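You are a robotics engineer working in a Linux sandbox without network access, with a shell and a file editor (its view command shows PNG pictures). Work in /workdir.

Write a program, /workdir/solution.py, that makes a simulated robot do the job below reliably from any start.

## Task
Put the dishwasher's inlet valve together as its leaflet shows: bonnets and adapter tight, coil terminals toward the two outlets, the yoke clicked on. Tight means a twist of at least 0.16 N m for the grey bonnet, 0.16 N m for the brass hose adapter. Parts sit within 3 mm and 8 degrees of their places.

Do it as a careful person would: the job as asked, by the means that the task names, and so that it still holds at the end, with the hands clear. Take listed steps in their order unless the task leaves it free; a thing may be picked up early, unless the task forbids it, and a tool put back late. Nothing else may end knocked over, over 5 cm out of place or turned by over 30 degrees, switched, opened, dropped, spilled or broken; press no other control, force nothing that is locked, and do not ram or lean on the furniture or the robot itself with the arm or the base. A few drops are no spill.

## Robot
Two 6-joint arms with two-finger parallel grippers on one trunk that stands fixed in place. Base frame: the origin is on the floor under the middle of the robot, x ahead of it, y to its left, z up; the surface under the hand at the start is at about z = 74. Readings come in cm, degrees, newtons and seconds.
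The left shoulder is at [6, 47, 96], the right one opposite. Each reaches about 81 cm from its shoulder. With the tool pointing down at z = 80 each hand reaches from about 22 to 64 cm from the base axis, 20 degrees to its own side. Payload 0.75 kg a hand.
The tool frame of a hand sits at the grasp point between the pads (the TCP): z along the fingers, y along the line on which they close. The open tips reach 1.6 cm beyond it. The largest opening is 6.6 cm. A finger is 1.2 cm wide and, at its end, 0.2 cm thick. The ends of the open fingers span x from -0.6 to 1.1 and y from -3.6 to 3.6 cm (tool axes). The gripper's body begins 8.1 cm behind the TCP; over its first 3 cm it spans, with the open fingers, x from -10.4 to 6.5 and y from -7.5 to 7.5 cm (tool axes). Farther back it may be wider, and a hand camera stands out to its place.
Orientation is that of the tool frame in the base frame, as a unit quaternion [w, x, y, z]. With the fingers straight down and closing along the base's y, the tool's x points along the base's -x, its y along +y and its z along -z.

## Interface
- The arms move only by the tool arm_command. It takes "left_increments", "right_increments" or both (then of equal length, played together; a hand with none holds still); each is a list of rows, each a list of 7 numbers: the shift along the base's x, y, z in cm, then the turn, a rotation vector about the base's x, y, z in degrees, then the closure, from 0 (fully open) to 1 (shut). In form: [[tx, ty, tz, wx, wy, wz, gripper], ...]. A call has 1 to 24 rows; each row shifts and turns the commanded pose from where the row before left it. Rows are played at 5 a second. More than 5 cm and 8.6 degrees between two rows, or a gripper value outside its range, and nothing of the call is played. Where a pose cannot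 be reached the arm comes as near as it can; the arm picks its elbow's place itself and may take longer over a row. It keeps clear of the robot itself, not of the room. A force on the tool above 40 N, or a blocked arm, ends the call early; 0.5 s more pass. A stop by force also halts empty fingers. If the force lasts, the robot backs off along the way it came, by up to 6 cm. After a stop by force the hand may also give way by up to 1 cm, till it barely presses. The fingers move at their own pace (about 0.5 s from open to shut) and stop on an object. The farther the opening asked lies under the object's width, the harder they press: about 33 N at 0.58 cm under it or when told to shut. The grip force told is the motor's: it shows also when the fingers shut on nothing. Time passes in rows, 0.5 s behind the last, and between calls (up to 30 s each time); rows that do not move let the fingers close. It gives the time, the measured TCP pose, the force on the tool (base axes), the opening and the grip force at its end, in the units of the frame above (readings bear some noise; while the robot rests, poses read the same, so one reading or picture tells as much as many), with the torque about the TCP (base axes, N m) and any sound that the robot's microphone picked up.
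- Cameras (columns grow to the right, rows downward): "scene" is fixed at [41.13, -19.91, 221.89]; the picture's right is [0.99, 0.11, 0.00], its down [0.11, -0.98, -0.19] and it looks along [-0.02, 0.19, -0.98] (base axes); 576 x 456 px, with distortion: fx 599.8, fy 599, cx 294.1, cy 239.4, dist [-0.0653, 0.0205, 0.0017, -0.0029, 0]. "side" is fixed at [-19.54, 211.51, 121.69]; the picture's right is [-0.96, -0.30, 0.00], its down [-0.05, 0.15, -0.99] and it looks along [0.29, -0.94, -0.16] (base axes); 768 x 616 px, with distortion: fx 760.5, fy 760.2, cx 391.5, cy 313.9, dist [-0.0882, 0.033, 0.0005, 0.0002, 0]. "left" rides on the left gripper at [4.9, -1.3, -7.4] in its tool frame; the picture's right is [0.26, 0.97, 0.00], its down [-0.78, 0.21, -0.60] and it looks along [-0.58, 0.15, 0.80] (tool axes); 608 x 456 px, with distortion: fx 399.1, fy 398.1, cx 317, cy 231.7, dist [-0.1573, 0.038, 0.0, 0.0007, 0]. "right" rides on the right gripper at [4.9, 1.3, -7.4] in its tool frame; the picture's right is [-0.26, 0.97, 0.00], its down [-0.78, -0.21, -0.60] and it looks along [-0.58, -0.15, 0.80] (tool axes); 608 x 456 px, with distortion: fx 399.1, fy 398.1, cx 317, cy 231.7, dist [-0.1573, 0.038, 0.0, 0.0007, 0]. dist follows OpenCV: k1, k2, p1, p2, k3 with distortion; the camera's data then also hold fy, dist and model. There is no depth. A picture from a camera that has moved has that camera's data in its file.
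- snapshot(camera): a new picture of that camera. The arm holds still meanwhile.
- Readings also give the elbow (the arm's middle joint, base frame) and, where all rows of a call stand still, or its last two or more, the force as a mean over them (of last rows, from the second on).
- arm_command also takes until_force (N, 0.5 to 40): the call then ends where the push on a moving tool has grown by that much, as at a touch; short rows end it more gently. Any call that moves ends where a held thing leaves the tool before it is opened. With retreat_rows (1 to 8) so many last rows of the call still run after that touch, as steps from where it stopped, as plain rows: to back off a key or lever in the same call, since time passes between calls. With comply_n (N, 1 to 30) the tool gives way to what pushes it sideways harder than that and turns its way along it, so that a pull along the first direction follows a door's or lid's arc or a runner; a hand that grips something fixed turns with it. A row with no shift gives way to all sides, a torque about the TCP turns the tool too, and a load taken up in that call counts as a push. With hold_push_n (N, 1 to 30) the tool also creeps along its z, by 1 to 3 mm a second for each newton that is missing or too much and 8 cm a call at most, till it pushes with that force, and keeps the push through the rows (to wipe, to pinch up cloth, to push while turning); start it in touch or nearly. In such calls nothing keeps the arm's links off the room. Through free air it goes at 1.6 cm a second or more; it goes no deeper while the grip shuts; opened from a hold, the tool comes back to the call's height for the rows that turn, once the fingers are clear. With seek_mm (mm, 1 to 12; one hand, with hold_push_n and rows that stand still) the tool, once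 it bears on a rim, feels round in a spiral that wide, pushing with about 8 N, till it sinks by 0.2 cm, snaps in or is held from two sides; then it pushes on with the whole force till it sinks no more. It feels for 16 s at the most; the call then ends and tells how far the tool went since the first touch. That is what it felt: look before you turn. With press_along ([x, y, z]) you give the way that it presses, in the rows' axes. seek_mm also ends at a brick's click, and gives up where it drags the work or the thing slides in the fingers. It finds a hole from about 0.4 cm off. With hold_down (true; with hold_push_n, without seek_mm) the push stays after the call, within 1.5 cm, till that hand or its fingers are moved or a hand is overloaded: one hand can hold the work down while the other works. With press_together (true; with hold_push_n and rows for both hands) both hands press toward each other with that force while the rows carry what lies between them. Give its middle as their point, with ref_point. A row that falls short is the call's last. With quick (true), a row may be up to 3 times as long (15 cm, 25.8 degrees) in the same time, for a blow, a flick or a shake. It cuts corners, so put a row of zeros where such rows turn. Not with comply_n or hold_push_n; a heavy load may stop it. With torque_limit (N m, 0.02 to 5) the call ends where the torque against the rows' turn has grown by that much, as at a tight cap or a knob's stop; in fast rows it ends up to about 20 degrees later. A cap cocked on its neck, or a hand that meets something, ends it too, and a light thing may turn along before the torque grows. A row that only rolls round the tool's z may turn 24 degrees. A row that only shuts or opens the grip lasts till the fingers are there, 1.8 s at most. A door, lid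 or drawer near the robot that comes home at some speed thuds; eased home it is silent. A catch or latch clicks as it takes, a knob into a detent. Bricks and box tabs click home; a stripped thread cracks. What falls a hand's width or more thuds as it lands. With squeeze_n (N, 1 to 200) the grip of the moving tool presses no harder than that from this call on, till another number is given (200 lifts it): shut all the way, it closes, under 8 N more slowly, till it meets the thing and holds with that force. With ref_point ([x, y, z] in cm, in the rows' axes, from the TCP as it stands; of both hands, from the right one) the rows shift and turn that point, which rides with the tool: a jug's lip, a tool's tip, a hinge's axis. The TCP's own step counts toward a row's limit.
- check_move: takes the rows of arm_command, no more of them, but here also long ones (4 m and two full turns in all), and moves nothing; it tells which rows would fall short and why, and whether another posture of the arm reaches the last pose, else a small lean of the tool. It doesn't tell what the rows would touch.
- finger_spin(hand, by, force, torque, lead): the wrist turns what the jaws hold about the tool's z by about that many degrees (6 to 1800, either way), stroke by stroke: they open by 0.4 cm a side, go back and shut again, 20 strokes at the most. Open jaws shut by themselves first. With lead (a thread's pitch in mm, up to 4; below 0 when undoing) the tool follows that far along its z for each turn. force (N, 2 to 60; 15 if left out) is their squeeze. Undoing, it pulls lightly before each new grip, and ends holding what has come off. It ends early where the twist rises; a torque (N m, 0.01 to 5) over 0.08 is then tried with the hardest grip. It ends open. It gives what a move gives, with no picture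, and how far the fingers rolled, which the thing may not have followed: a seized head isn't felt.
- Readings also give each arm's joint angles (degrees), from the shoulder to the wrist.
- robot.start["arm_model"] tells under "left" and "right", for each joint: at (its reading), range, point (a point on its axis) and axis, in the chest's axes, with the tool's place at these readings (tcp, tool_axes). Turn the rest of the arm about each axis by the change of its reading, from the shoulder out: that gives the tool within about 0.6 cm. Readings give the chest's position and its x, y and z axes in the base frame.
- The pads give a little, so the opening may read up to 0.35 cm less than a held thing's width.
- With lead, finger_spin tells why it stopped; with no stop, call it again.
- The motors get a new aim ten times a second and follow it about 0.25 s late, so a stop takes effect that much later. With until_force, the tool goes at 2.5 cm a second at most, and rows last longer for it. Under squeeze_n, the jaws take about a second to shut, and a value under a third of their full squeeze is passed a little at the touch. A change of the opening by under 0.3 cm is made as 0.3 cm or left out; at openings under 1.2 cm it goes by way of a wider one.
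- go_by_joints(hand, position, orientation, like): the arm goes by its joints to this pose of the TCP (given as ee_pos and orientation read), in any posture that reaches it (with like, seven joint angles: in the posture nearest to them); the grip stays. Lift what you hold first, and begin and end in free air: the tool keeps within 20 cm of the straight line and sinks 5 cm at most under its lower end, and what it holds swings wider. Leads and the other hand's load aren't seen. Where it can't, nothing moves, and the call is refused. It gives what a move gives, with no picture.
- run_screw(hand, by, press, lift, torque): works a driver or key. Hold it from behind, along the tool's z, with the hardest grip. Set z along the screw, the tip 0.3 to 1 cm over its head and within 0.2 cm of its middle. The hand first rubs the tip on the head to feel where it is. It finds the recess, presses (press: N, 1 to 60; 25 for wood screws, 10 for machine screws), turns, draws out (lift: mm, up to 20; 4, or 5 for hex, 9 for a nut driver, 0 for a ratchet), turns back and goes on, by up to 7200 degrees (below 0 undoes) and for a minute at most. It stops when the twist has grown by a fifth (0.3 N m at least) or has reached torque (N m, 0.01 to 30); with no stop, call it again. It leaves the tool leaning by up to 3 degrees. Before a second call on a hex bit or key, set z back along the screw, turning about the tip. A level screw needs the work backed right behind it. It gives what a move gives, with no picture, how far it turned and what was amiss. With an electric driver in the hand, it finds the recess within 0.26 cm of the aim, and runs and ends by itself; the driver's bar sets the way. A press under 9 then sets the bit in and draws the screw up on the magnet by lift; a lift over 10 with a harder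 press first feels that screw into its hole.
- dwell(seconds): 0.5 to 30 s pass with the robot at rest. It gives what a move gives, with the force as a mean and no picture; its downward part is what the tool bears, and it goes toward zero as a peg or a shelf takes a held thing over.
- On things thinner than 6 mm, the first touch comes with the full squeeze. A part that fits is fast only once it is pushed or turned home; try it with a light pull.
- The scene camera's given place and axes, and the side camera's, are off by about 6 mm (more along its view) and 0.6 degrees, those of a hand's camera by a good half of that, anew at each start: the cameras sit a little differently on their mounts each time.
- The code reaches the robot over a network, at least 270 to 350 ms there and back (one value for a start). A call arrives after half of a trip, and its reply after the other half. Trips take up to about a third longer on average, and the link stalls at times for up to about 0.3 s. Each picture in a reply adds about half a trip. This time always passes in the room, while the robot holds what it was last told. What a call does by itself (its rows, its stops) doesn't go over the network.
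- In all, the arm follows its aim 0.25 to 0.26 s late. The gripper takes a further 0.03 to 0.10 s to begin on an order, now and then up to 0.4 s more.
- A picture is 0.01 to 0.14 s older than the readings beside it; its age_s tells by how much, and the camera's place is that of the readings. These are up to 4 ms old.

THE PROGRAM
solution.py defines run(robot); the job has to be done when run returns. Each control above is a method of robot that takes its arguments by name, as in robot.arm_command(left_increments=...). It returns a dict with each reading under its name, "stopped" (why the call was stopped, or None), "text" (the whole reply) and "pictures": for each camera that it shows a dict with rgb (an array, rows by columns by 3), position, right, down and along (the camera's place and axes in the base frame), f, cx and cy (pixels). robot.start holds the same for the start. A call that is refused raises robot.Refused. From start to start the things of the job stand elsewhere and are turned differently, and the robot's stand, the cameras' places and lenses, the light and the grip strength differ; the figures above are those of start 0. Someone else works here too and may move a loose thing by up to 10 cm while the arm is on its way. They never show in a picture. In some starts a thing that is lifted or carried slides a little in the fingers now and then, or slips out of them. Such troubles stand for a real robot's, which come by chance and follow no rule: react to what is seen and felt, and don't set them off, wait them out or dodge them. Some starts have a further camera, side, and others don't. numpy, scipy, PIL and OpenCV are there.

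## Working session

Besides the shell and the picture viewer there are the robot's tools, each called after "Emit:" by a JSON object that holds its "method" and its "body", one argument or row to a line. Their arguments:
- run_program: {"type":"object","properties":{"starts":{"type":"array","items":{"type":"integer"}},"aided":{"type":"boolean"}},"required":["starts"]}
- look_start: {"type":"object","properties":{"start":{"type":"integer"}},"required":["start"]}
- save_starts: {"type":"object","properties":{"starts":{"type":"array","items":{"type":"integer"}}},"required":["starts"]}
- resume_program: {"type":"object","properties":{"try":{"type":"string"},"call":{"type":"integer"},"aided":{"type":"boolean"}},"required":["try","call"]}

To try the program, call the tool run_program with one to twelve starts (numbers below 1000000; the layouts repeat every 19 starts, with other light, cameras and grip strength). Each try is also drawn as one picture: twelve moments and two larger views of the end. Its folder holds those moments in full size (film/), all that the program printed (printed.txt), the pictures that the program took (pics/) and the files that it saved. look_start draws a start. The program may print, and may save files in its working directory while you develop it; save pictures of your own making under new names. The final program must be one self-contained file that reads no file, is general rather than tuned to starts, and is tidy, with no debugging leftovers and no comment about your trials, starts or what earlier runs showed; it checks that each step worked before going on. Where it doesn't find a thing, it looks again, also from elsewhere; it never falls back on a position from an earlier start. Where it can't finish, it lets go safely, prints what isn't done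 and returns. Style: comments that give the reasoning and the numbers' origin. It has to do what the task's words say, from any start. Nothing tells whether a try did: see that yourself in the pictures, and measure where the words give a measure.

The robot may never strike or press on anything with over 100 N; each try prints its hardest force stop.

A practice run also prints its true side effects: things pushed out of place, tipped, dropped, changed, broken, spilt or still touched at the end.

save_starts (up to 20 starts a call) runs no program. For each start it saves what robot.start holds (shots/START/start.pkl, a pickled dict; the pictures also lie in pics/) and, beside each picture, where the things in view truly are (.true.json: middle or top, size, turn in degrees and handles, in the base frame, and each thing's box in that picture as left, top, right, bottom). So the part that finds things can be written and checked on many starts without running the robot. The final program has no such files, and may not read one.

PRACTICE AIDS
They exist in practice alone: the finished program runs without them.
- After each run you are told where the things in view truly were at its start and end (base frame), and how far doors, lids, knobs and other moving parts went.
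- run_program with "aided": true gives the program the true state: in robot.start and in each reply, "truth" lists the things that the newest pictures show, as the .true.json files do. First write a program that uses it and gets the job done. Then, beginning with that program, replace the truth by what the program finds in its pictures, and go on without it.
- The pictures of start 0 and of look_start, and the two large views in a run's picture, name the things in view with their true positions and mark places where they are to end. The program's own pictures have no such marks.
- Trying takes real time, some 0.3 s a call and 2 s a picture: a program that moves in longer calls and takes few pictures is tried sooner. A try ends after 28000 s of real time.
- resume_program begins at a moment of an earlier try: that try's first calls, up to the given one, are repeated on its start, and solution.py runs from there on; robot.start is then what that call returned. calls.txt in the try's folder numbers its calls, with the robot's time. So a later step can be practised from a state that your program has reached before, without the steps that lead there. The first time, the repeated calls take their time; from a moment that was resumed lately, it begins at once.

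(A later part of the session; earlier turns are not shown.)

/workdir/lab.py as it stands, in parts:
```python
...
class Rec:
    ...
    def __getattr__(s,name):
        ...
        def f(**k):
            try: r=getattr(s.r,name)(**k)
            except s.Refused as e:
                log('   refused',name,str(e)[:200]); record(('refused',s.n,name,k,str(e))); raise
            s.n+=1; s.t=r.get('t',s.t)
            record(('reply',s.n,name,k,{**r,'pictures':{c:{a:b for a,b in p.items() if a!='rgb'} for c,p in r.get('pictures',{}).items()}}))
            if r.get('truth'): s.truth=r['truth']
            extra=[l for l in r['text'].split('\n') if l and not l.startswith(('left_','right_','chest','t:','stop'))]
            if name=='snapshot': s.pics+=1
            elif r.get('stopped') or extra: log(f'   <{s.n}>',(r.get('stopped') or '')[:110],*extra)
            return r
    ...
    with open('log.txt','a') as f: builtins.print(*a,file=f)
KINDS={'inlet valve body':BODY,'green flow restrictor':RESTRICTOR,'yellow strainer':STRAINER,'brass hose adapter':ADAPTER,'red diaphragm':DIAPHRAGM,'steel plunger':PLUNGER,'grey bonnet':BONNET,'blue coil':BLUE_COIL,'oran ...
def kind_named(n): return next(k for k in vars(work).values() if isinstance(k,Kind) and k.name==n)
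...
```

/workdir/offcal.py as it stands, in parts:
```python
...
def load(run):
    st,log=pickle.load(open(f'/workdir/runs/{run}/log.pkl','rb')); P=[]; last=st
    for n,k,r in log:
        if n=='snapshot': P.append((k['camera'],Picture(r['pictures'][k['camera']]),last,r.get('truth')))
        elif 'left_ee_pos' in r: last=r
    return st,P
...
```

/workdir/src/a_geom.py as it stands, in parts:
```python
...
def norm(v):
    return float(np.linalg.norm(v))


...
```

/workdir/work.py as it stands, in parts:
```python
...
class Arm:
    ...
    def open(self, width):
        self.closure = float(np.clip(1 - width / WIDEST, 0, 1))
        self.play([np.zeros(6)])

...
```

```bash
cd /workdir; awk -F'[][]' '$2>=575 && $2<=650' runs/039_start27/log.txt | cut -c1-200
```

```text
   <234>  left joints allow a turn about the tool's z of: [60.0, -280.0]
  [575] valve body True s0.79v1.90 d [-0.  0.  0.] err[-5.   6.2 -0.1] tilt 0/0
  [575] plunger True s0.75v0.95 d [-0.  -0.5  0.7] err[-5.4  6.9  0.7] tilt 1/0
== [575] t=1816 done plunger [-3.02 -0.03  3.67] true [-2.95 -0.15  5.6 ] t0 y38 body[36.6, 7.3] 2.0
 [575] to grip plunger left at [33.28 27.82 76.05] tilt 0 pitch 0
  [578] plunger True s0.60v1.00 s0.66v1.00 d [-1.2  0.7 -0.1] err[-6.4  6.9  0.4] tilt 0/0
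  [580] aimed [-0.   0.3  0. ]
  [581] plunger True s0.71v1.00 d [ 0.2 -0.2  0.2] err[-6.2  6.8  0.6] tilt 0/0
  [582] down 2.8 [-0.8  1.1 -0.3] F [ 0.4 -1.1  2.5]
  [583] shut 1.09
 [583] gripped plunger left tilt 0 pitch 0 w 1.09/1.19 at [33.33 27.8  77.59] q [-36.  21. 124.  -1.  32.   1.]
  [585] plunger True s0.57v0.95 s0.52v0.92 s0.56v0.92 d [-0.  -0.1 -0. ] err[-6.6  7.2  1. ] tilt 0/0
 [585] to insert
  [587] valve body True s0.77v1.35 d [ 0. -0. -0.] err[-5.   6.1 -0.1] tilt 0/0
  [587] plunger True s0.59v0.95 s0.64v0.95 s0.60v0.98 d [ 0. -0.  0.] err[-4.9  6.5  0.2] tilt 1/1
  [591] aimed [-0.3  0.1 -0.5]
  [592] valve body True s0.73v1.36 d [ 0. -0. -0.] err[-5.   6.1 -0.1] tilt 0/0
  [592] plunger True s0.61v0.95 s0.60v0.96 s0.65v0.96 d [-0.  0.  0.] err[-4.8  6.5  1. ] tilt 0/0
  [597] aimed [-1.   1.7  0.3]
  [598] valve body True s0.74v1.37 d [-0.  0. -0.] err[-5.   6.1 -0.1] tilt 0/0
  [598] plunger True s0.57v0.95 s0.66v0.87 s0.69v0.87 d [  1.5  -0.8 -10.7] err[ -3.2   6.5 -10.1] tilt 7/0
  [602] aimed [-0.3  0.1 -0.5]
  [603] valve body True s0.75v1.25 d [-0.  0.  0.] err[-5.   6.1 -0.1] tilt 0/0
  [603] plunger True s0.57v0.94 s0.57v0.94 s0.57v0.95 d [ 2.5 -1.6  1.1] err[ 0.6  4.1 -9.1] tilt 4/7
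  [605] aimed [-0.1 -0.5  0.2]
  [606] valve body True s0.75v1.35 d [-0. -0. -0.] err[-5.   6.1 -0.1] tilt 0/0
  [606] plunger True s0.63v0.94 d [-0.5  0.6  0.5] err[-0.8  4.6 -8. ] tilt 2/3
  [608] aimed [ 0.3 -0.4  1. ]
  [609] valve body True s0.76v1.41 d [-0. -0. -0.] err[-5.   6.1 -0.1] tilt 0/0
  [609] plunger True s0.60v0.94 s0.60v0.94 s0.61v0.95 d [-0.1  0.1 -0. ] err[-1.4  4.2 -8.9] tilt 0/1
  [610] down 1.3 [-0.  -0.1 -0.1] F [ 1.3 -1.1  1.5]
 [610] inserted [ 3.04 -0.03  3.64] true [2.66 0.06 6.5 ] t1 y-33 body[36.6, 7.3] 2.0
  [613] valve body True s0.76v1.50 d [-0. -0.  0.] err[-5.   6.1 -0.1] tilt 0/0
  [613] plunger False s0.24v0.94 s0.29v0.99 d [0. 0. 0.] err[54.6  9.8 -0.2] tilt 0/0
!! [613] Setback: the plunger isn't where it should be.
 [613] to relocate plunger [39.16  6.68 79.58]
  [616] valve body True s0.82v1.99 d [0. 0. 0.] err[-5.   6.1 -0.1] tilt 0/0
  [616] plunger True s0.32v0.92 s0.33v0.97 d [-1.   0.5 -3.2] err[53.6 10.4 -3.4] tilt 3/0
  [618] valve body True s0.83v2.54 d [ 0. -0. -0.] err[-5.   6.1 -0.1] tilt 0/0
  [618] plunger True s0.30v0.96 s0.37v0.97 d [-0.5 -1.   3. ] err[53.1  9.3 -0.3] tilt 5/0
 [618] relocated plunger lost=False [39.02  6.63 79.57] err[53.1  9.3 -0.3] tilt 5/0
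== [618] t=1946 done plunger [2.98 0.06 3.59] true [-2.95 -0.15  5.6 ] t0 y38 body[36.6, 7.3] 2.0
 [618] to grip bonnet left at [50.3  27.81 75.76] tilt 32 pitch 75
  [622] bonnet True s0.75v0.97 d [0.1 0.3 0.1] err[-5.3  7.3  0.5] tilt 107/107
  [626] aimed [ 0.1 -0.9 -0.2]
  [627] bonnet True s0.63v1.01 d [-0.   0.1 -0. ] err[-5.4  7.4  0.5] tilt 107/107
  [628] down 2.4 [ 2.5 -0.6  2.2] F [0.6 0.3 1.4]
  [633] aimed [-0.2  0.6  0.4]
  [634] shut 1.74
 [634] gripped bonnet left tilt 32 pitch 75 w 1.74/1.91 at [48.82 27.23 76.57] q [ -36.   35.  108.   56.   28. -105.]
  [636] bonnet True s0.69v0.71 d [ 0.4  0.3 -0.4] err[-5.2  7.6 -0.1] tilt 106/107
 [636] to set down
  [639] bonnet True s0.60v0.70 s0.60v0.70 s0.60v0.70 d [-0.   0.  -0.2] err[-7.4  5.9 -0.7] tilt 20/21
  [641] aimed [-1.1  0.8 -0.2]
  [642] bonnet True s0.66v0.70 d [-0.   0.  -0.1] err[-7.4  6.5 -0.8] tilt 20/20
  [643] down 0.8 [-1.5  1.   0.6] F [-6.3  4.5  4.5]
  [648] bonnet True s0.85v1.21 d [ 15.6 -15.6  -0.1] err[-6.2  6.5 -0.1] tilt 0/0
 [648] set down [31.04 27.01 85.85]
 [648] to grip bonnet left at [34.38 24.55 76.94] tilt 0 pitch 0
   <819>  left joints allow a turn about the tool's z of: [60.0, -280.0]
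   <899>  left joints allow a turn about the tool's z of: [60.0, -280.0]
   <900>  left joints allow a turn about the tool's z of: [60.0, -290.0]
```

```bash
cd /workdir; awk -F'[][]' '$2>=595 && $2<=900' runs/039_start19/log.txt | cut -c1-230 | head -150
```

```text
   <186>  left joints allow a turn about the tool's z of: [70.0, -280.0]
   <205>  left joints allow a turn about the tool's z of: [80.0, -260.0]
   <225>  left joints allow a turn about the tool's z of: [80.0, -260.0]
   <245>  left joints allow a turn about the tool's z of: [80.0, -260.0]
   <298>  left joints allow a turn about the tool's z of: [60.0, -290.0]
   <299>  left joints allow a turn about the tool's z of: [60.0, -290.0]
   <300>  left joints allow a turn about the tool's z of: [60.0, -290.0]
   <302>  left joints allow a turn about the tool's z of: [60.0, -290.0]
   <303>  left joints allow a turn about the tool's z of: [60.0, -290.0]
   <304>  left joints allow a turn about the tool's z of: [60.0, -290.0]
   <305>  left joints allow a turn about the tool's z of: [60.0, -290.0]
   <306>  left joints allow a turn about the tool's z of: [60.0, -290.0]
   <308>  left joints allow a turn about the tool's z of: [60.0, -290.0]
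   <309>  left joints allow a turn about the tool's z of: [60.0, -290.0]
   <310>  left joints allow a turn about the tool's z of: [60.0, -290.0]
   <382>  left joints allow a turn about the tool's z of: [80.0, -260.0]
   <434>  left joints allow a turn about the tool's z of: [70.0, -280.0]
   <455>  left joints allow a turn about the tool's z of: [80.0, -260.0]
   <475>  left joints allow a turn about the tool's z of: [80.0, -260.0]
   <513>  left joints allow a turn about the tool's z of: [90.0, -250.0]
   <514>  left joints allow a turn about the tool's z of: [90.0, -260.0]
   <515>  left joints allow a turn about the tool's z of: [80.0, -260.0]
   <516>  left joints allow a turn about the tool's z of: [70.0, -270.0]
   <517>  left joints allow a turn about the tool's z of: [60.0, -280.0]
   <518>  left joints allow a turn about the tool's z of: [60.0, -290.0]
   <571>  left joints allow a turn about the tool's z of: [70.0, -270.0]
  [596] bonnet True s0.81v0.99 d [ 0.4 -0.2 -0. ] err[-1.3 -5.3 -0.1] tilt 0/0
 [596] to insert
  [599] valve body True s0.77v1.26 d [-0.1 -0.   0. ] err[-1.5 -4.4 -0. ] tilt 0/0
  [599] bonnet True s0.66v0.99 d [-0.   0.   0.1] err[-1.7 -5.  -0.9] tilt 0/0
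  [603] aimed [-0.4 -0.2 -0.1]
  [604] valve body True s0.78v1.17 d [-0.1 -0.   0. ] err[-1.6 -4.4 -0. ] tilt 0/0
  [604] bonnet True s0.71v0.98 d [-0.  0. -0.] err[-2.4 -4.5 -0.7] tilt 1/0
  [605] down 2.4 [-1.   0.7 -0.6] F [ 0.9 -1.8  2.5]
  [606] aimed [ 0.  -0.1  0.1]
  [607] valve body True s0.76v0.91 d [ 0. -0.  0.] err[-1.5 -4.4 -0. ] tilt 0/0
  [607] bonnet True s0.71v0.99 d [-0.   0.  -0.1] err[-1.8 -4.5 -1.1] tilt 1/0
  [609] aimed [ 0.2 -0.  -0.2]
  [610] valve body True s0.78v0.91 d [ 0. -0.  0.] err[-1.5 -4.4 -0. ] tilt 0/0
  [610] bonnet True s0.70v0.99 d [-0.  0. -0.] err[-1.5 -4.5 -0.3] tilt 1/0
  [611] down 2.6 [ 0.1 -0.1  2.3] F [ 0.3 -1.8  7.4]
 [611] inserted [2.99 0.02 3.43] true [2.95 0.05 6.5 ] t0 y-21 body[40.5, 12.2] -92.0
  [612] shut 1.72
  [613] roll 19 STOP z 82.58 F [ 2.1 -0.7  2.5] T -0.09 w 1.75 [([40.5, 12.2, 76.5], -92.0), ([39.2, 8.8, 80.3], -129.0)]
  [614] roll 7  z 82.05 F [-3.2  3.5 10.9] T 0.15 w 1.75 [([40.9, 12.0, 76.5], -92.0), ([39.4, 8.4, 80.4], -139.0)]
  [615] roll 64 STOP z 80.47 F [-0.6  1.2  1.5] T -0.06 w 1.72 [([43.0, 10.7, 76.5], -103.0), ([39.9, 7.9, 79.9], 171.0)]
  [616] roll 7  z 80.46 F [-6.6  8.  16.1] T 0.23 w 1.72 [([44.0, 9.6, 76.5], -109.0), ([40.5, 7.1, 79.8], 164.0)]
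  [617] roll 8  z 80.43 F [-2.5  4.4 14.7] T 0.28 w 1.72 [([44.2, 9.2, 76.5], -112.0), ([40.6, 7.0, 79.8], 156.0)]
  [618] roll 8  z 80.43 F [-3.7  3.6 16.4] T 0.27 w 1.72 [([44.5, 8.9, 76.5], -115.0), ([40.7, 7.0, 79.8], 148.0)]
  [619] roll 8  z 80.42 F [-2.2  2.7 17. ] T 0.35 w 1.72 [([44.6, 8.7, 76.5], -117.0), ([40.8, 7.0, 79.8], 140.0)]
  [623] valve body False s0.14v0.86 s0.14v0.88 d [0. 0. 0.] err[-42.5  30.6  -0. ] tilt 0/0
!! [623] Setback: the valve body isn't where it should be.
 [623] to relocate valve body [40.34 11.76 76.65]
   <627>  left joints allow a turn about the tool's z of: [70.0, -270.0]
 [628] find valve body True [44.42  8.2  76.65] err[-1.7 -5.1  0. ] tilt 0/0
 [628] relocated valve body lost=False [44.42  8.2  76.65] err[-1.7 -5.1  0. ] tilt 0/0
 [628] to grip adapter left at [48.05  6.36 79.94] tilt 0 pitch 0
  [631] valve body True s0.85v0.54 d [-0.  0.  0.] err[-1.8 -5.   0. ] tilt 0/0
  [631] adapter True s0.65v1.08 d [-0.  -0.1  0. ] err[-1.6 -5.5  0.2] tilt 0/0
  [633] aimed [0.7 0.2 0.6]
  [634] valve body True s0.88v0.50 d [-0.   0.1  0. ] err[-1.8 -5.   0. ] tilt 0/0
  [634] adapter True s0.66v1.06 d [0.  0.1 0. ] err[-1.6 -5.4  0.2] tilt 0/0
  [635] down 2.4 [ 0.5 -0.3 -0.8] F [ 1.9 -1.6  2.6]
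  [636] shut 3.27
 [636] gripped adapter left tilt 0 pitch 0 w 3.27/3.44 at [48.13  6.29 80.5 ] q [-44.  60.  40.   1.  80.  15.]
  [642] valve body True s0.80v1.62 d [-0.2 -0.1  0. ] err[-2.1 -4.5  0. ] tilt 0/0
 [642] slid body [36.77 12.01 74.  ] wanted [36.75 11.97 74.  ] yaw off 1
 [642] to grip bonnet left at [36.18  9.07 80.08] tilt 0 pitch 0
  [646] valve body True s0.80v0.91 d [0.2 0.1 0. ] err[-1.9 -4.5  0. ] tilt 0/0
  [646] bonnet True s0.65v1.17 d [ 0.1 -0.1 -6.3] err[-1.9 -4.3  0. ] tilt 0/0
  [650] aimed [-0.5 -0.5 -0.3]
  [651] valve body True s0.78v0.86 d [ 0. -0.  0.] err[-1.9 -4.5  0. ] tilt 0/0
  [651] bonnet True s0.64v1.15 d [-0.1  0.1 -0.6] err[-2.1 -4.2 -0.6] tilt 0/0
  [653] down 4.8 [-0.4  0.2 -0.5] F [ 0.4 -0.8  1.9]
  [654] shut 1.78
 [654] gripped bonnet left tilt 1 pitch 0 w 1.78/1.91 at [36.17  9.11 80.22] q [ -51.   38.   85.    1.   58. -158.]
  [655] roll 14 STOP z 80.19 F [ 3.3 -2.6  2.6] T -0.08 w 1.78 [([38.3, 12.2, 76.5], -101.0), ([36.4, 9.4, 79.5], 148.0)]
  [656] roll 7  z 80.21 F [-4.4  4.  17.4] T 0.19 w 1.78 [([38.7, 11.7, 76.5], -102.0), ([36.7, 9.0, 79.5], 142.0)]
  [657] roll 84  z 80.28 F [-2.7  2.3 15.2] T 0.25 w 1.78 [([38.8, 11.7, 76.5], -103.0), ([36.7, 9.0, 79.6], 58.0)]
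  [658] roll 84  z 80.26 F [ 0.  -1.4 15.9] T 0.28 w 1.78 [([38.9, 11.6, 76.5], -103.0), ([36.8, 9.0, 79.6], -26.0)]
   <659>  left joints allow a turn about the tool's z of: [60.0, -290.0]
  [659] roll 84  z 80.27 F [-2.4  1.6 16.3] T 0.25 w 1.78 [([39.0, 11.5, 76.5], -103.0), ([36.8, 8.9, 79.6], -110.0)]
  [660] roll 40  z 80.22 F [-1.1 -0.3 17.2] T 0.26 w 1.78 [([39.0, 11.5, 76.5], -103.0), ([36.9, 8.9, 79.5], -150.0)]
  [664] valve body True s0.43v0.96 s0.45v1.01 d [ 7.6 -5.9 -0. ] err[-2.3 -4.4 -0. ] tilt 0/0
  [664] bonnet True s0.65v1.09 d [-0.6  0.2 -3. ] err[-3.2 -5.  -2. ] tilt 0/0
 [664] to grip bonnet left at [36.78  8.6  79.25] tilt 0 pitch 0
  [669] valve body True s0.84v0.87 d [ 0. -0. -0.] err[-2.3 -4.4 -0. ] tilt 0/0
  [669] bonnet True s0.64v1.14 d [0.2 0.1 0.2] err[-3.  -4.9 -1.7] tilt 0/0
  [672] aimed [0.3 0.3 0.2]
  [673] valve body True s0.81v0.87 d [ 0. -0.  0.] err[-2.3 -4.5 -0. ] tilt 0/0
  [673] bonnet True s0.67v1.14 d [0.1 0.  0.4] err[-2.9 -4.9 -1.3] tilt 0/0
  [675] down 4.8 [0.2 0.5 0.2] F [ 0.5 -0.5  5.7]
  [676] shut 1.75
 [676] gripped bonnet left tilt 0 pitch 0 w 1.75/1.91 at [36.8   8.64 80.24] q [ -51.   38.   83.    1.   58. -158.]
  [677] roll 77 STOP z 80.25 F [ 0.2 -0.3  1. ] T -0.07 w 1.75 [([39.1, 11.6, 76.5], -104.0), ([36.9, 9.1, 79.6], 134.0)]
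  [678] roll 7  z 80.27 F [-4.6  3.4 17.1] T 0.20 w 1.75 [([39.5, 11.2, 76.5], -105.0), ([37.3, 8.7, 79.6], 130.0)]
  [679] roll 84  z 80.33 F [-3.2  1.7 15.5] T 0.25 w 1.72 [([40.0, 10.6, 76.5], -111.0), ([37.5, 8.5, 79.6], 49.0)]
   <680>  left joints allow a turn about the tool's z of: [80.0, -270.0]
  [680] roll 83  z 80.30 F [-0.6 -0.8 15.8] T 0.27 w 1.72 [([40.3, 10.3, 76.5], -114.0), ([37.6, 8.3, 79.6], -34.0)]
  [681] roll 63  z 80.31 F [-2.9  1.3 15.9] T 0.27 w 1.72 [([40.5, 10.1, 76.5], -116.0), ([37.7, 8.2, 79.6], -98.0)]
  [685] valve body False s0.15v0.79 s0.16v1.19 d [0. 0. 0.] err[-17.3   9.5  -0. ] tilt 0/0
!! [685] Setback: the valve body isn't where it should be.
 [685] to relocate valve body [38.87 11.15 76.65]
 [691] find valve body True [40.34  9.74 76.65] err[-2.6 -4.6 -0. ] tilt 0/0
 [691] relocated valve body lost=False [40.34  9.74 76.65] err[-2.6 -4.6 -0. ] tilt 0/0
 [691] to grip bonnet left at [37.77  7.71 79.55] tilt 0 pitch 0
  [694] valve body True s0.88v0.79 d [ 0. -0.  0.] err[-2.5 -4.7 -0. ] tilt 0/0
  [694] bonnet True s0.65v1.16 d [ 0.  -0.4 -0.9] err[-2.2 -4.4  0.1] tilt 0/0
  [699] aimed [-0.1 -0.9 -0.4]
  [700] valve body True s0.83v0.77 d [-0.  0.  0.] err[-2.6 -4.8 -0. ] tilt 0/0
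  [700] bonnet True s0.68v1.16 d [-0.1 -0.  -0.4] err[-2.3 -4.4 -0.3] tilt 0/0
  [702] down 4.8 [ 0.6 -0.2  0.7] F [ 1.4 -0.9  2.9]
  [703] shut 1.78
 [703] gripped bonnet left tilt 0 pitch 0 w 1.78/1.91 at [37.81  7.68 80.34] q [ -51.   41.   78.    1.   61. -159.]
  [704] roll 10 STOP z 80.35 F [-0.2  1.1  2. ] T -0.13 w 1.78 [([40.6, 10.2, 76.5], -116.0), ([38.1, 8.0, 79.5], -106.0)]
  [705] roll 7  z 80.32 F [-4.3  6.1 14.8] T 0.20 w 1.78 [([41.1, 9.4, 76.5], -120.0), ([38.4, 7.4, 79.5], -113.0)]
  [706] roll 84  z 80.31 F [-1.5  1.  15.9] T 0.20 w 1.82 [([41.3, 9.2, 76.5], -121.0), ([38.5, 7.3, 79.5], 162.0)]
  [707] roll 84  z 80.31 F [ 1.1 -1.8 16.7] T 0.20 w 1.75 [([41.3, 9.2, 76.5], -122.0), ([38.5, 7.2, 79.6], 78.0)]
  [708] roll 17 STOP z 80.35 F [-0.9  0.5  2.1] T -0.11 w 1.75 [([41.4, 9.1, 76.5], -122.0), ([38.5, 7.2, 79.6], 60.0)]
  [709] roll 7  z 80.35 F [-4.9  6.2 16.2] T 0.18 w 1.75 [([42.0, 8.1, 76.5], -126.0), ([38.9, 6.5, 79.6], 53.0)]
   <710>  left joints allow a turn about the tool's z of: [70.0, -280.0]
  [710] roll 52  z 80.42 F [-2.1  1.7 15.5] T 0.25 w 1.75 [([42.6, 7.1, 76.5], -136.0), ([39.1, 6.1, 79.7], 1.0)]
   <711>  left joints allow a turn about the tool's z of: [60.0, -280.0]
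  [711] roll 8  z 80.41 F [-3.8  2.9 17.8] T 0.31 w 1.75 [([42.7, 7.0, 76.5], -136.0), ([39.1, 6.1, 79.7], -6.0)]
  [712] roll 8  z 80.39 F [-2.   0.9 16.8] T 0.32 w 1.75 [([42.7, 7.0, 76.5], -136.0), ([39.2, 6.1, 79.7], -15.0)]
  [713] roll 8  z 80.37 F [-1.6  1.2 16.7] T 0.36 w 1.75 [([42.7, 7.0, 76.5], -136.0), ([39.2, 6.1, 79.7], -23.0)]
  [714] roll 8  z 80.38 F [-3.   2.2 16.2] T 0.29 w 1.75 [([42.7, 7.0, 76.5], -136.0), ([39.2, 6.1, 79.7], -32.0)]
  [715] roll 8  z 80.35 F [ 0.2 -0.6 15.9] T 0.25 w 1.75 [([42.7, 7.0, 76.5], -136.0), ([39.3, 6.1, 79.6], -41.0)]
  [716] roll 8  z 80.31 F [-0.1 -0.7 17. ] T 0.29 w 1.75 [([42.7, 7.0, 76.5], -136.0), ([39.4, 6.0, 79.6], -50.0)]
  [717] roll 8  z 80.25 F [-2.1  2.4 15.1] T 0.23 w 1.75 [([42.7, 7.0, 76.5], -136.0), ([39.5, 6.0, 79.5], -59.0)]
  [721] valve body False s0.14v1.33 s0.12v1.09 d [0. 0. 0.] err[-23.6  24.2  -0. ] tilt 0/0
!! [721] Setback: the valve body isn't where it should be.
 [721] to relocate valve body [40.34  9.72 76.65]
 [727] find valve body True [42.52  6.79 76.65] err[-1.8 -5.1  0. ] tilt 0/0
 [727] relocated valve body lost=False [42.52  6.79 76.65] err[-1.8 -5.1  0. ] tilt 0/0
 [727] to grip adapter left at [45.28  3.81 79.95] tilt 0 pitch 0
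  [730] valve body True s0.87v0.65 d [ 0. -0. -0.] err[-1.7 -5.1  0. ] tilt 0/0
  [730] adapter True s0.64v1.09 d [ 0.  -0.1  0. ] err[-2.2 -5.   0.2] tilt 0/0
  [735] aimed [-0.5  0.9 -1.1]
  [736] valve body True s0.90v0.62 d [-0.  0.  0.] err[-1.8 -5.2  0. ] tilt 0/0
  [736] adapter True s0.69v1.03 d [-0. -0.  0.] err[-2.2 -5.   0.3] tilt 0/0
  [737] down 2.4 [ 0.4 -0.2  4. ] F [ 2.5 -2.   1.9]
!! [737] Setback: the fingers didn't get down to the adapter.
 [738] to grip adapter left at [45.28  3.8  79.95] tilt 0 pitch 0
  [741] valve body True s0.83v0.85 d [ 0.  0. -0.] err[-1.8 -5.2  0. ] tilt 0/0
  [741] adapter True s0.79v1.08 d [ 0.  0. -0.] err[-2.2 -5.   0.2] tilt 0/0
  [745] aimed [ 0.  -0.3  0. ]
  [746] valve body True s0.84v0.78 d [-0.  0.  0.] err[-1.8 -5.1  0. ] tilt 0/0
  [746] adapter True s0.75v1.05 d [-0.   0.   0.1] err[-2.2 -5.   0.3] tilt 0/0
  [747] down 2.4 [0.4 0.  0.3] F [ 1.5 -1.6  1.9]
```

```bash
cd /workdir; sed -i "s/not l.startswith(('left_','right_','chest','t:','stop'))/not l.startswith(('left_','right_','chest','t:','stop')) and 'joints allow' not in l/" lab.py; sed -i '/joints allow/d' runs/039_*/log.txt
cat > rec.py <<'EOF'
"""reads a traced run's rec.pkl"""
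from lab import *
import glob
def load(run):
    out=[]
    with open(f'/workdir/runs/{run}/rec.pkl','rb') as f:
        try:
            while True: out.append(pickle.load(f))
        except EOFError: pass
    return out
def replies(run): return {x[1]:x for x in load(run) if x[0]=='reply'}
def state(run,n):
    s=[x for x in load(run) if x[0]=='state' and x[1]<=n][-1]; return s[1],pickle.loads(s[2])
EOF
python3 - <<'EOF'
from rec import *
R=replies('039_start19')
for n in list(range(605,624)):
    _,_,name,k,r=R[n]
    b=[(x['centre'],x['yaw'],x['tilt']) for x in r.get('truth') or [] if x['name'] in('grey bonnet','steel plunger','red diaphragm') and norm(np.array(x['centre'][:2])-r['left_ee_pos'][:2])<3]
    print(n,name,r['left_ee_pos'],r['left_force'],r['left_wrist_torque'],r['left_gripper_width'],b,[l for l in r['text'].split('\n') if 'heard' in l])
print([ (n,l) for n,x in R.items() for l in x[4]['text'].split('\n') if 'heard' in l])
EOF
grep -h -A4 'inserted' runs/039_*/log.txt | grep -B1 -A3 'shut 1.7' | grep -E 'inserted|roll' | cut -c1-120 | head -90
```

```text
605 arm_command [39.13, 9.4, 84.97] [0.9, -1.8, 2.5] [0.09, 0.06, 0.05] 1.72 [([39.1, 9.3, 77.6], -143.0, 0), ([39.1, 9.3, 79.6], 145.0, 0), ([38.9, 9.4, 82.8], -113.0, 0)] []
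606 arm_command [39.23, 9.32, 85.04] [0.7, -0.4, 2.5] [0.05, 0.05, 0.0] 1.72 [([39.1, 9.3, 77.6], -143.0, 0), ([39.1, 9.3, 79.6], 145.0, 0), ([39.0, 9.3, 82.9], -113.0, 0)] []
 [436] inserted [-2.88  0.07  3.41] true [-2.94  0.09  6.5 ] t0 y178 body[44.2, 18.4] -93.0
  [438] roll 84  z 82.57 F [-5.9  2.2 16.3] T 0.16 w 1.78 [([44.2, 18.4, 76.5], -94.0), ([42.7, 21.1, 80.4], 1.0)]
  [439] roll 84  z 82.11 F [-4.2  4.  15.6] T 0.07 w 1.72 [([44.5, 18.2, 76.5], -96.0), ([43.3, 21.5, 80.3], -87.0)]
  [440] roll 83  z 81.89 F [-0.9  0.9 15.6] T 0.09 w 1.74 [([44.5, 18.3, 76.5], -96.0), ([43.4, 21.4, 80.2], -170.0)]
 [586] inserted [2.99 0.03 3.42] true [3.07 0.12 6.5 ] t0 y-32 body[44.3, 18.0] -97.0
  [588] roll 66 STOP z 82.66 F [-3.5  4.1  0. ] T -0.10 w 1.72 [([44.4, 18.0, 76.5], -97.0), ([42.1, 14.6, 80.4], 175.0)
  [589] roll 7  z 82.60 F [-3.   2.1 16.6] T 0.24 w 1.74 [([45.0, 17.5, 76.5], -98.0), ([42.6, 14.1, 80.4], 169.0)]
  [590] roll 8  z 82.56 F [-3.2  2.4 17. ] T 0.21 w 1.75 [([45.1, 17.4, 76.5], -98.0), ([42.6, 14.1, 80.4], 161.0)]
 [670] inserted [-2.96  0.    3.09] true [-3.04  0.06  6.2 ] t0 y23 body[41.4, 13.5] 171.0
  [672] roll 83  z 82.62 F [-2.8  1.6 16.3] T 0.21 w 1.76 [([41.5, 13.4, 76.5], 171.0), ([44.7, 14.3, 80.1], 113.0)]
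  [673] roll 84  z 82.53 F [-1.2 -0.1 17.8] T 0.20 w 1.74 [([41.5, 13.4, 76.5], 171.0), ([44.7, 14.2, 80.1], 31.0)]
  [674] roll 84  z 82.44 F [ 0.7 -1.4 17.9] T 0.19 w 1.73 [([41.6, 13.4, 76.5], 170.0), ([44.7, 14.2, 80.1], -49.0)]
 [840] inserted [ 2.9  -0.04  3.38] true [ 2.89 -0.07  6.5 ] t0 y28 body[41.8, 13.4] 170.0
  [842] roll 84  z 82.77 F [-3.2  0.7 16.9] T 0.19 w 1.72 [([41.9, 13.4, 76.5], 170.0), ([39.0, 14.9, 80.5], 118.0)]
  [843] roll 84  z 82.75 F [-2.1 -1.2 16.5] T 0.23 w 1.71 [([42.0, 13.4, 76.5], 170.0), ([39.2, 15.0, 80.5], 37.0)]
  [844] roll 83  z 82.52 F [-0.6 -1.9 18.9] T 0.28 w 1.73 [([42.0, 13.4, 76.5], 169.0), ([39.2, 14.8, 80.4], -47.0)]
 [552] inserted [-3.04  0.04  3.38] true [-3.01 -0.09  6.5 ] t0 y-83 body[38.7, 9.3] 163.0
  [554] roll 84  z 82.55 F [-4.4  2.3 14.5] T 0.09 w 1.8 [([38.7, 9.3, 76.5], 163.0), ([41.7, 9.6, 80.4], -1.0)]
  [555] roll 84  z 82.05 F [-0.1  0.5 17.9] T 0.10 w 1.79 [([38.9, 9.3, 76.5], 162.0), ([42.1, 9.7, 80.2], -81.0)]
  [556] roll 83  z 81.98 F [ 2.4 -2.  16.3] T 0.11 w 1.8 [([38.9, 9.3, 76.5], 161.0), ([42.2, 9.7, 80.1], -165.0)]
 [750] inserted [ 2.98 -0.04  3.4 ] true [ 3.02 -0.04  6.5 ] t0 y-143 body[38.6, 9.4] 161.0
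  [752] roll 84  z 82.43 F [-1.3  1.5 15.3] T 0.08 w 1.73 [([38.6, 9.4, 76.5], 161.0), ([36.2, 11.7, 80.2], -68.0)]
  [753] roll 83  z 82.35 F [-3.   3.2 14.6] T 0.09 w 1.73 [([38.6, 9.4, 76.5], 161.0), ([36.2, 11.7, 80.1], -152.0)]
  [754] roll 83  z 82.25 F [-1.3  2.3 16.9] T 0.09 w 1.72 [([38.6, 9.4, 76.5], 161.0), ([36.2, 11.7, 80.1], 123.0)]
 [690] inserted [-3.08  0.18  3.52] true [-3.07  0.12  6.7 ] t9 y25 body[44.2, 16.9] -173.0
  [692] roll 84  z 82.70 F [-1.9  0.2 15.4] T 0.15 w 1.7 [([44.2, 16.9, 76.5], -173.0), ([47.2, 18.2, 80.5], 138.0)]
  [693] roll 83  z 82.53 F [-0.1 -1.5 16.5] T 0.13 w 1.7 [([44.3, 16.9, 76.5], -173.0), ([47.3, 18.2, 80.5], 54.0)]
  [694] roll 84  z 82.00 F [ 1.7 -1.8 16.8] T 0.13 w 1.73 [([44.4, 16.7, 76.5], -175.0), ([47.2, 18.3, 80.2], -32.0)]
 [942] inserted [ 3.03 -0.04  3.46] true [2.92 0.14 6.5 ] t0 y-103 body[44.5, 16.6] -176.0
  [944] roll 84  z 82.69 F [-3.1  1.9 17.8] T 0.15 w 1.75 [([44.5, 16.5, 76.5], -176.0), ([41.1, 17.5, 80.3], -7.0)]
  [945] roll 83  z 82.44 F [-2.4  0.7 15.9] T 0.09 w 1.73 [([44.4, 16.4, 76.5], -177.0), ([41.4, 17.6, 80.2], -93.0)]
  [946] roll 84  z 82.35 F [-0.7  0.  15.7] T 0.09 w 1.73 [([44.5, 16.4, 76.5], -177.0), ([41.4, 17.6, 80.1], -178.0)]
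 [489] inserted [-3.04 -0.02  3.21] true [-3.06  0.04  6.3 ] t1 y63 body[29.1, 11.2] 34.0
  [491] roll 84  z 82.52 F [-2.8  3.  16.5] T 0.08 w 1.8 [([29.0, 11.1, 76.5], 33.0)]
  [492] roll 82  z 82.42 F [-0.8  1.3 15.4] T 0.12 w 1.78 [([29.0, 11.1, 76.5], 33.0)]
  [493] roll 84  z 82.32 F [-0.9  1.6 16. ] T 0.04 w 1.8 [([29.0, 11.1, 76.5], 33.0)]
 [618] inserted [2.91 0.04 3.31] true [2.88 0.15 6.4 ] t0 y-137 body[29.5, 11.4] 30.0
  [620] roll 84  z 82.53 F [-3.   4.5 16.9] T 0.09 w 1.78 [([29.4, 11.4, 76.5], 30.0)]
  [621] roll 84  z 82.45 F [ 1.1 -1.1 17. ] T 0.11 w 1.78 [([29.4, 11.4, 76.5], 30.0)]
  [622] roll 83  z 82.39 F [ 0.3  0.6 16.9] T 0.07 w 1.8 [([29.4, 11.3, 76.5], 30.0)]
 [517] inserted [-2.9   0.11  3.43] true [-2.92  0.1   6.5 ] t0 y-21 body[45.1, 14.2] -89.0
  [519] roll 84  z 82.12 F [-7.   3.4 15.4] T 0.18 w 1.76 [([45.2, 14.2, 76.5], -89.0), ([43.5, 16.8, 80.4], 170.0)]
  [520] roll 84  z 81.98 F [-2.6  1.6 15. ] T 0.12 w 1.72 [([45.5, 14.0, 76.5], -91.0), ([44.1, 17.3, 80.5], 86.0)]
  [521] roll 83  z 81.14 F [-2.1  1.2 14.7] T 0.16 w 1.74 [([45.4, 14.2, 76.5], -91.0), ([44.1, 17.2, 80.2], 1.0)]
 [697] inserted [ 2.99 -0.02  3.31] true [ 2.87 -0.    6.4 ] t0 y-39 body[45.4, 13.9] -93.0
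  [699] roll 84  z 82.27 F [-3.8  4.4 16.3] T 0.12 w 1.78 [([45.4, 13.9, 76.5], -94.0), ([43.9, 11.0, 80.1], 144.0)]
  [700] roll 83  z 82.16 F [-4.8  4.2 14.1] T 0.17 w 1.78 [([45.4, 13.9, 76.5], -94.0), ([43.9, 11.0, 80.1], 61.0)]
  [701] roll 84  z 82.09 F [-3.5  3.9 14.4] T 0.15 w 1.78 [([45.5, 13.9, 76.5], -93.0), ([43.9, 11.0, 80.1], -24.0)]
 [430] inserted [-2.83  0.12  3.39] true [-2.8   0.15  6.5 ] t1 y-74 body[40.7, 12.3] -90.0
  [432] roll 83  z 82.88 F [-2.3  0.8 16.8] T 0.21 w 1.75 [([40.8, 12.3, 76.5], -90.0), ([39.4, 14.8, 80.5], 113.0)]
  [433] roll 85  z 82.84 F [-2.4  1.9 17.1] T 0.21 w 1.75 [([40.9, 12.1, 76.5], -91.0), ([39.5, 14.7, 80.5], 28.0)]
  [434] roll 84  z 82.82 F [-1.2  1.8 16.6] T 0.15 w 1.75 [([41.0, 12.0, 76.5], -91.0), ([39.3, 14.8, 80.5], -55.0)]
 [611] inserted [2.99 0.02 3.43] true [2.95 0.05 6.5 ] t0 y-21 body[40.5, 12.2] -92.0
  [613] roll 19 STOP z 82.58 F [ 2.1 -0.7  2.5] T -0.09 w 1.75 [([40.5, 12.2, 76.5], -92.0), ([39.2, 8.8, 80.3], -129.0)
  [614] roll 7  z 82.05 F [-3.2  3.5 10.9] T 0.15 w 1.75 [([40.9, 12.0, 76.5], -92.0), ([39.4, 8.4, 80.4], -139.0)]
  [615] roll 64 STOP z 80.47 F [-0.6  1.2  1.5] T -0.06 w 1.72 [([43.0, 10.7, 76.5], -103.0), ([39.9, 7.9, 79.9], 171.0)
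 [637] inserted [-3.07 -0.03  3.3 ] true [-2.98 -0.    6.3 ] t0 y62 body[33.8, 5.0] -91.0
  [639] roll 84  z 82.53 F [-2.1  2.  15.9] T 0.09 w 1.76 [([33.8, 5.0, 76.5], -91.0), ([32.4, 8.0, 80.1], -111.0)]
  [640] roll 83  z 82.45 F [ 1.5 -2.1 17.4] T 0.08 w 1.76 [([33.8, 5.0, 76.5], -91.0), ([32.4, 8.0, 80.1], 167.0)]
  [641] roll 83  z 82.31 F [-2.7  1.2 17.4] T 0.07 w 1.76 [([33.8, 5.0, 76.5], -91.0), ([32.5, 8.0, 80.1], 85.0)]
 [779] inserted [3.   0.01 3.31] true [2.95 0.05 6.3 ] t1 y109 body[33.9, 4.9] -92.0
  [781] roll 85  z 82.65 F [-3.1  5.  14.8] T 0.10 w 1.73 [([33.9, 4.9, 76.5], -92.0), ([32.5, 1.9, 80.1], -67.0)]
  [782] roll 83  z 82.53 F [-2.9  4.  15.9] T 0.09 w 1.73 [([33.9, 4.9, 76.5], -92.0), ([32.5, 1.9, 80.1], -151.0)]
  [783] roll 84  z 82.45 F [ 0.5 -3.2 15.9] T 0.13 w 1.76 [([33.9, 4.9, 76.5], -92.0), ([32.5, 1.9, 80.1], 124.0)]
 [499] inserted [-2.94  0.02  3.18] true [-3.03 -0.04  6.3 ] t0 y159 body[38.7, 8.5] 74.0
  [501] roll 84  z 82.37 F [-3.   3.1 15.5] T 0.09 w 1.73 [([38.7, 8.5, 76.5], 74.0), ([39.2, 5.2, 80.1], 149.0)]
  [502] roll 84  z 82.26 F [ 0.9 -2.3 16.6] T 0.07 w 1.73 [([38.8, 8.4, 76.5], 74.0), ([39.3, 5.2, 80.1], 65.0)]
  [503] roll 84  z 82.18 F [ 1.9 -2.  17.2] T 0.08 w 1.73 [([38.8, 8.4, 76.5], 74.0), ([39.3, 5.2, 80.1], -19.0)]
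 [676] inserted [ 3.03 -0.06  3.43] true [ 3.01 -0.08  6.5 ] t0 y167 body[38.9, 8.5] 74.0
  [678] roll 84  z 82.47 F [-6.2  2.4 14.9] T 0.13 w 1.77 [([39.0, 8.5, 76.5], 74.0), ([40.6, 10.7, 80.4], 165.0)]
  [679] roll 84  z 82.41 F [-1.9  1.6 14.9] T 0.04 w 1.75 [([39.4, 8.3, 76.5], 71.0), ([41.4, 11.1, 80.4], 81.0)]
  [680] roll 83  z 81.80 F [-0.6 -0.4 14.7] T 0.14 w 1.75 [([39.3, 8.4, 76.5], 72.0), ([41.6, 10.8, 80.2], 0.0)]
 [658] inserted [-2.99 -0.03  3.38] true [-2.92  0.    6.5 ] t0 y-56 body[35.7, -9.1] 1.0
  [660] roll 85  z 82.72 F [-2.6 -4.6 16. ] T 0.09 w 1.73 [([35.9, -9.1, 76.5], 2.0), ([32.9, -10.5, 80.2], -135.0)]
  [661] roll 83  z 82.36 F [-1.  -0.7 16.4] T 0.10 w 1.73 [([35.9, -9.0, 76.5], 1.0), ([32.9, -10.5, 80.1], 140.0)]
  [662] roll 83  z 82.13 F [-0.5  0.5 15.7] T 0.03 w 1.73 [([35.9, -9.0, 76.5], 1.0), ([32.9, -10.4, 80.1], 55.0)]
 [807] inserted [ 2.97 -0.01  3.12] true [2.92 0.   6.2 ] t0 y77 body[36.0, -9.3] -1.0
  [809] roll 84  z 82.37 F [-2.3 -2.2 16.3] T 0.12 w 1.77 [([36.0, -9.3, 76.5], -1.0), ([39.0, -10.7, 80.1], -5.0)]
  [810] roll 84  z 82.24 F [-0.7 -1.  16.6] T 0.10 w 1.7 [([36.0, -9.3, 76.5], -1.0), ([39.0, -10.6, 80.1], -83.0)]
  [811] roll 84  z 82.14 F [ 0.3  0.3 16.9] T 0.11 w 1.73 [([36.0, -9.2, 76.5], -1.0), ([39.0, -10.6, 80.1], -166.0)]
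 [675] inserted [-2.99 -0.02  3.19] true [-3.05  0.06  6.3 ] t1 y88 body[36.6, 7.2] 2.0
  [677] roll 85  z 82.46 F [-1.3  1.7 16.8] T 0.09 w 1.74 [([36.6, 7.2, 76.5], 2.0), ([33.6, 5.8, 80.1], 8.0)]
  [678] roll 83  z 82.40 F [ 0.8 -0.9 16.7] T 0.08 w 1.74 [([36.6, 7.2, 76.5], 2.0), ([33.7, 5.7, 80.1], -76.0)]
  [679] roll 84  z 82.30 F [-2.5  3.5 13.2] T 0.04 w 1.74 [([36.6, 7.1, 76.5], 2.0), ([33.7, 5.7, 80.1], -160.0)]
 [815] inserted [3.03 0.03 3.43] true [ 3.05 -0.04  6.5 ] t0 y95 body[36.9, 7.2] -2.0
  [817] roll 84  z 82.46 F [-3.8  1.1 16.9] T 0.16 w 1.74 [([37.0, 7.1, 76.5], -2.0), ([39.5, 5.2, 80.5], 6.0)]
  [818] roll 84  z 82.21 F [ 1.2 -1.7 15.1] T 0.09 w 1.74 [([37.1, 7.1, 76.5], -2.0), ([40.1, 5.3, 80.5], -78.0)]
  [819] roll 83  z 81.69 F [ 0.5 -1.4 15.9] T 0.08 w 1.74 [([37.2, 6.8, 76.5], -4.0), ([40.1, 5.3, 80.1], -164.0)]
 [509] inserted [-3.05 -0.11  3.1 ] true [-3.03 -0.01  6.2 ] t0 y-165 body[34.3, -3.2] -93.0
  [511] roll 84  z 82.52 F [ 1.2  0.6 16.4] T 0.13 w 1.74 [([34.4, -3.2, 76.5], -93.0), ([33.2, -0.1, 80.1], 18.0)]Traceback (most recent call last):
  File "<stdin>", line 5, in <module>
KeyError: 'left_ee_pos'
```

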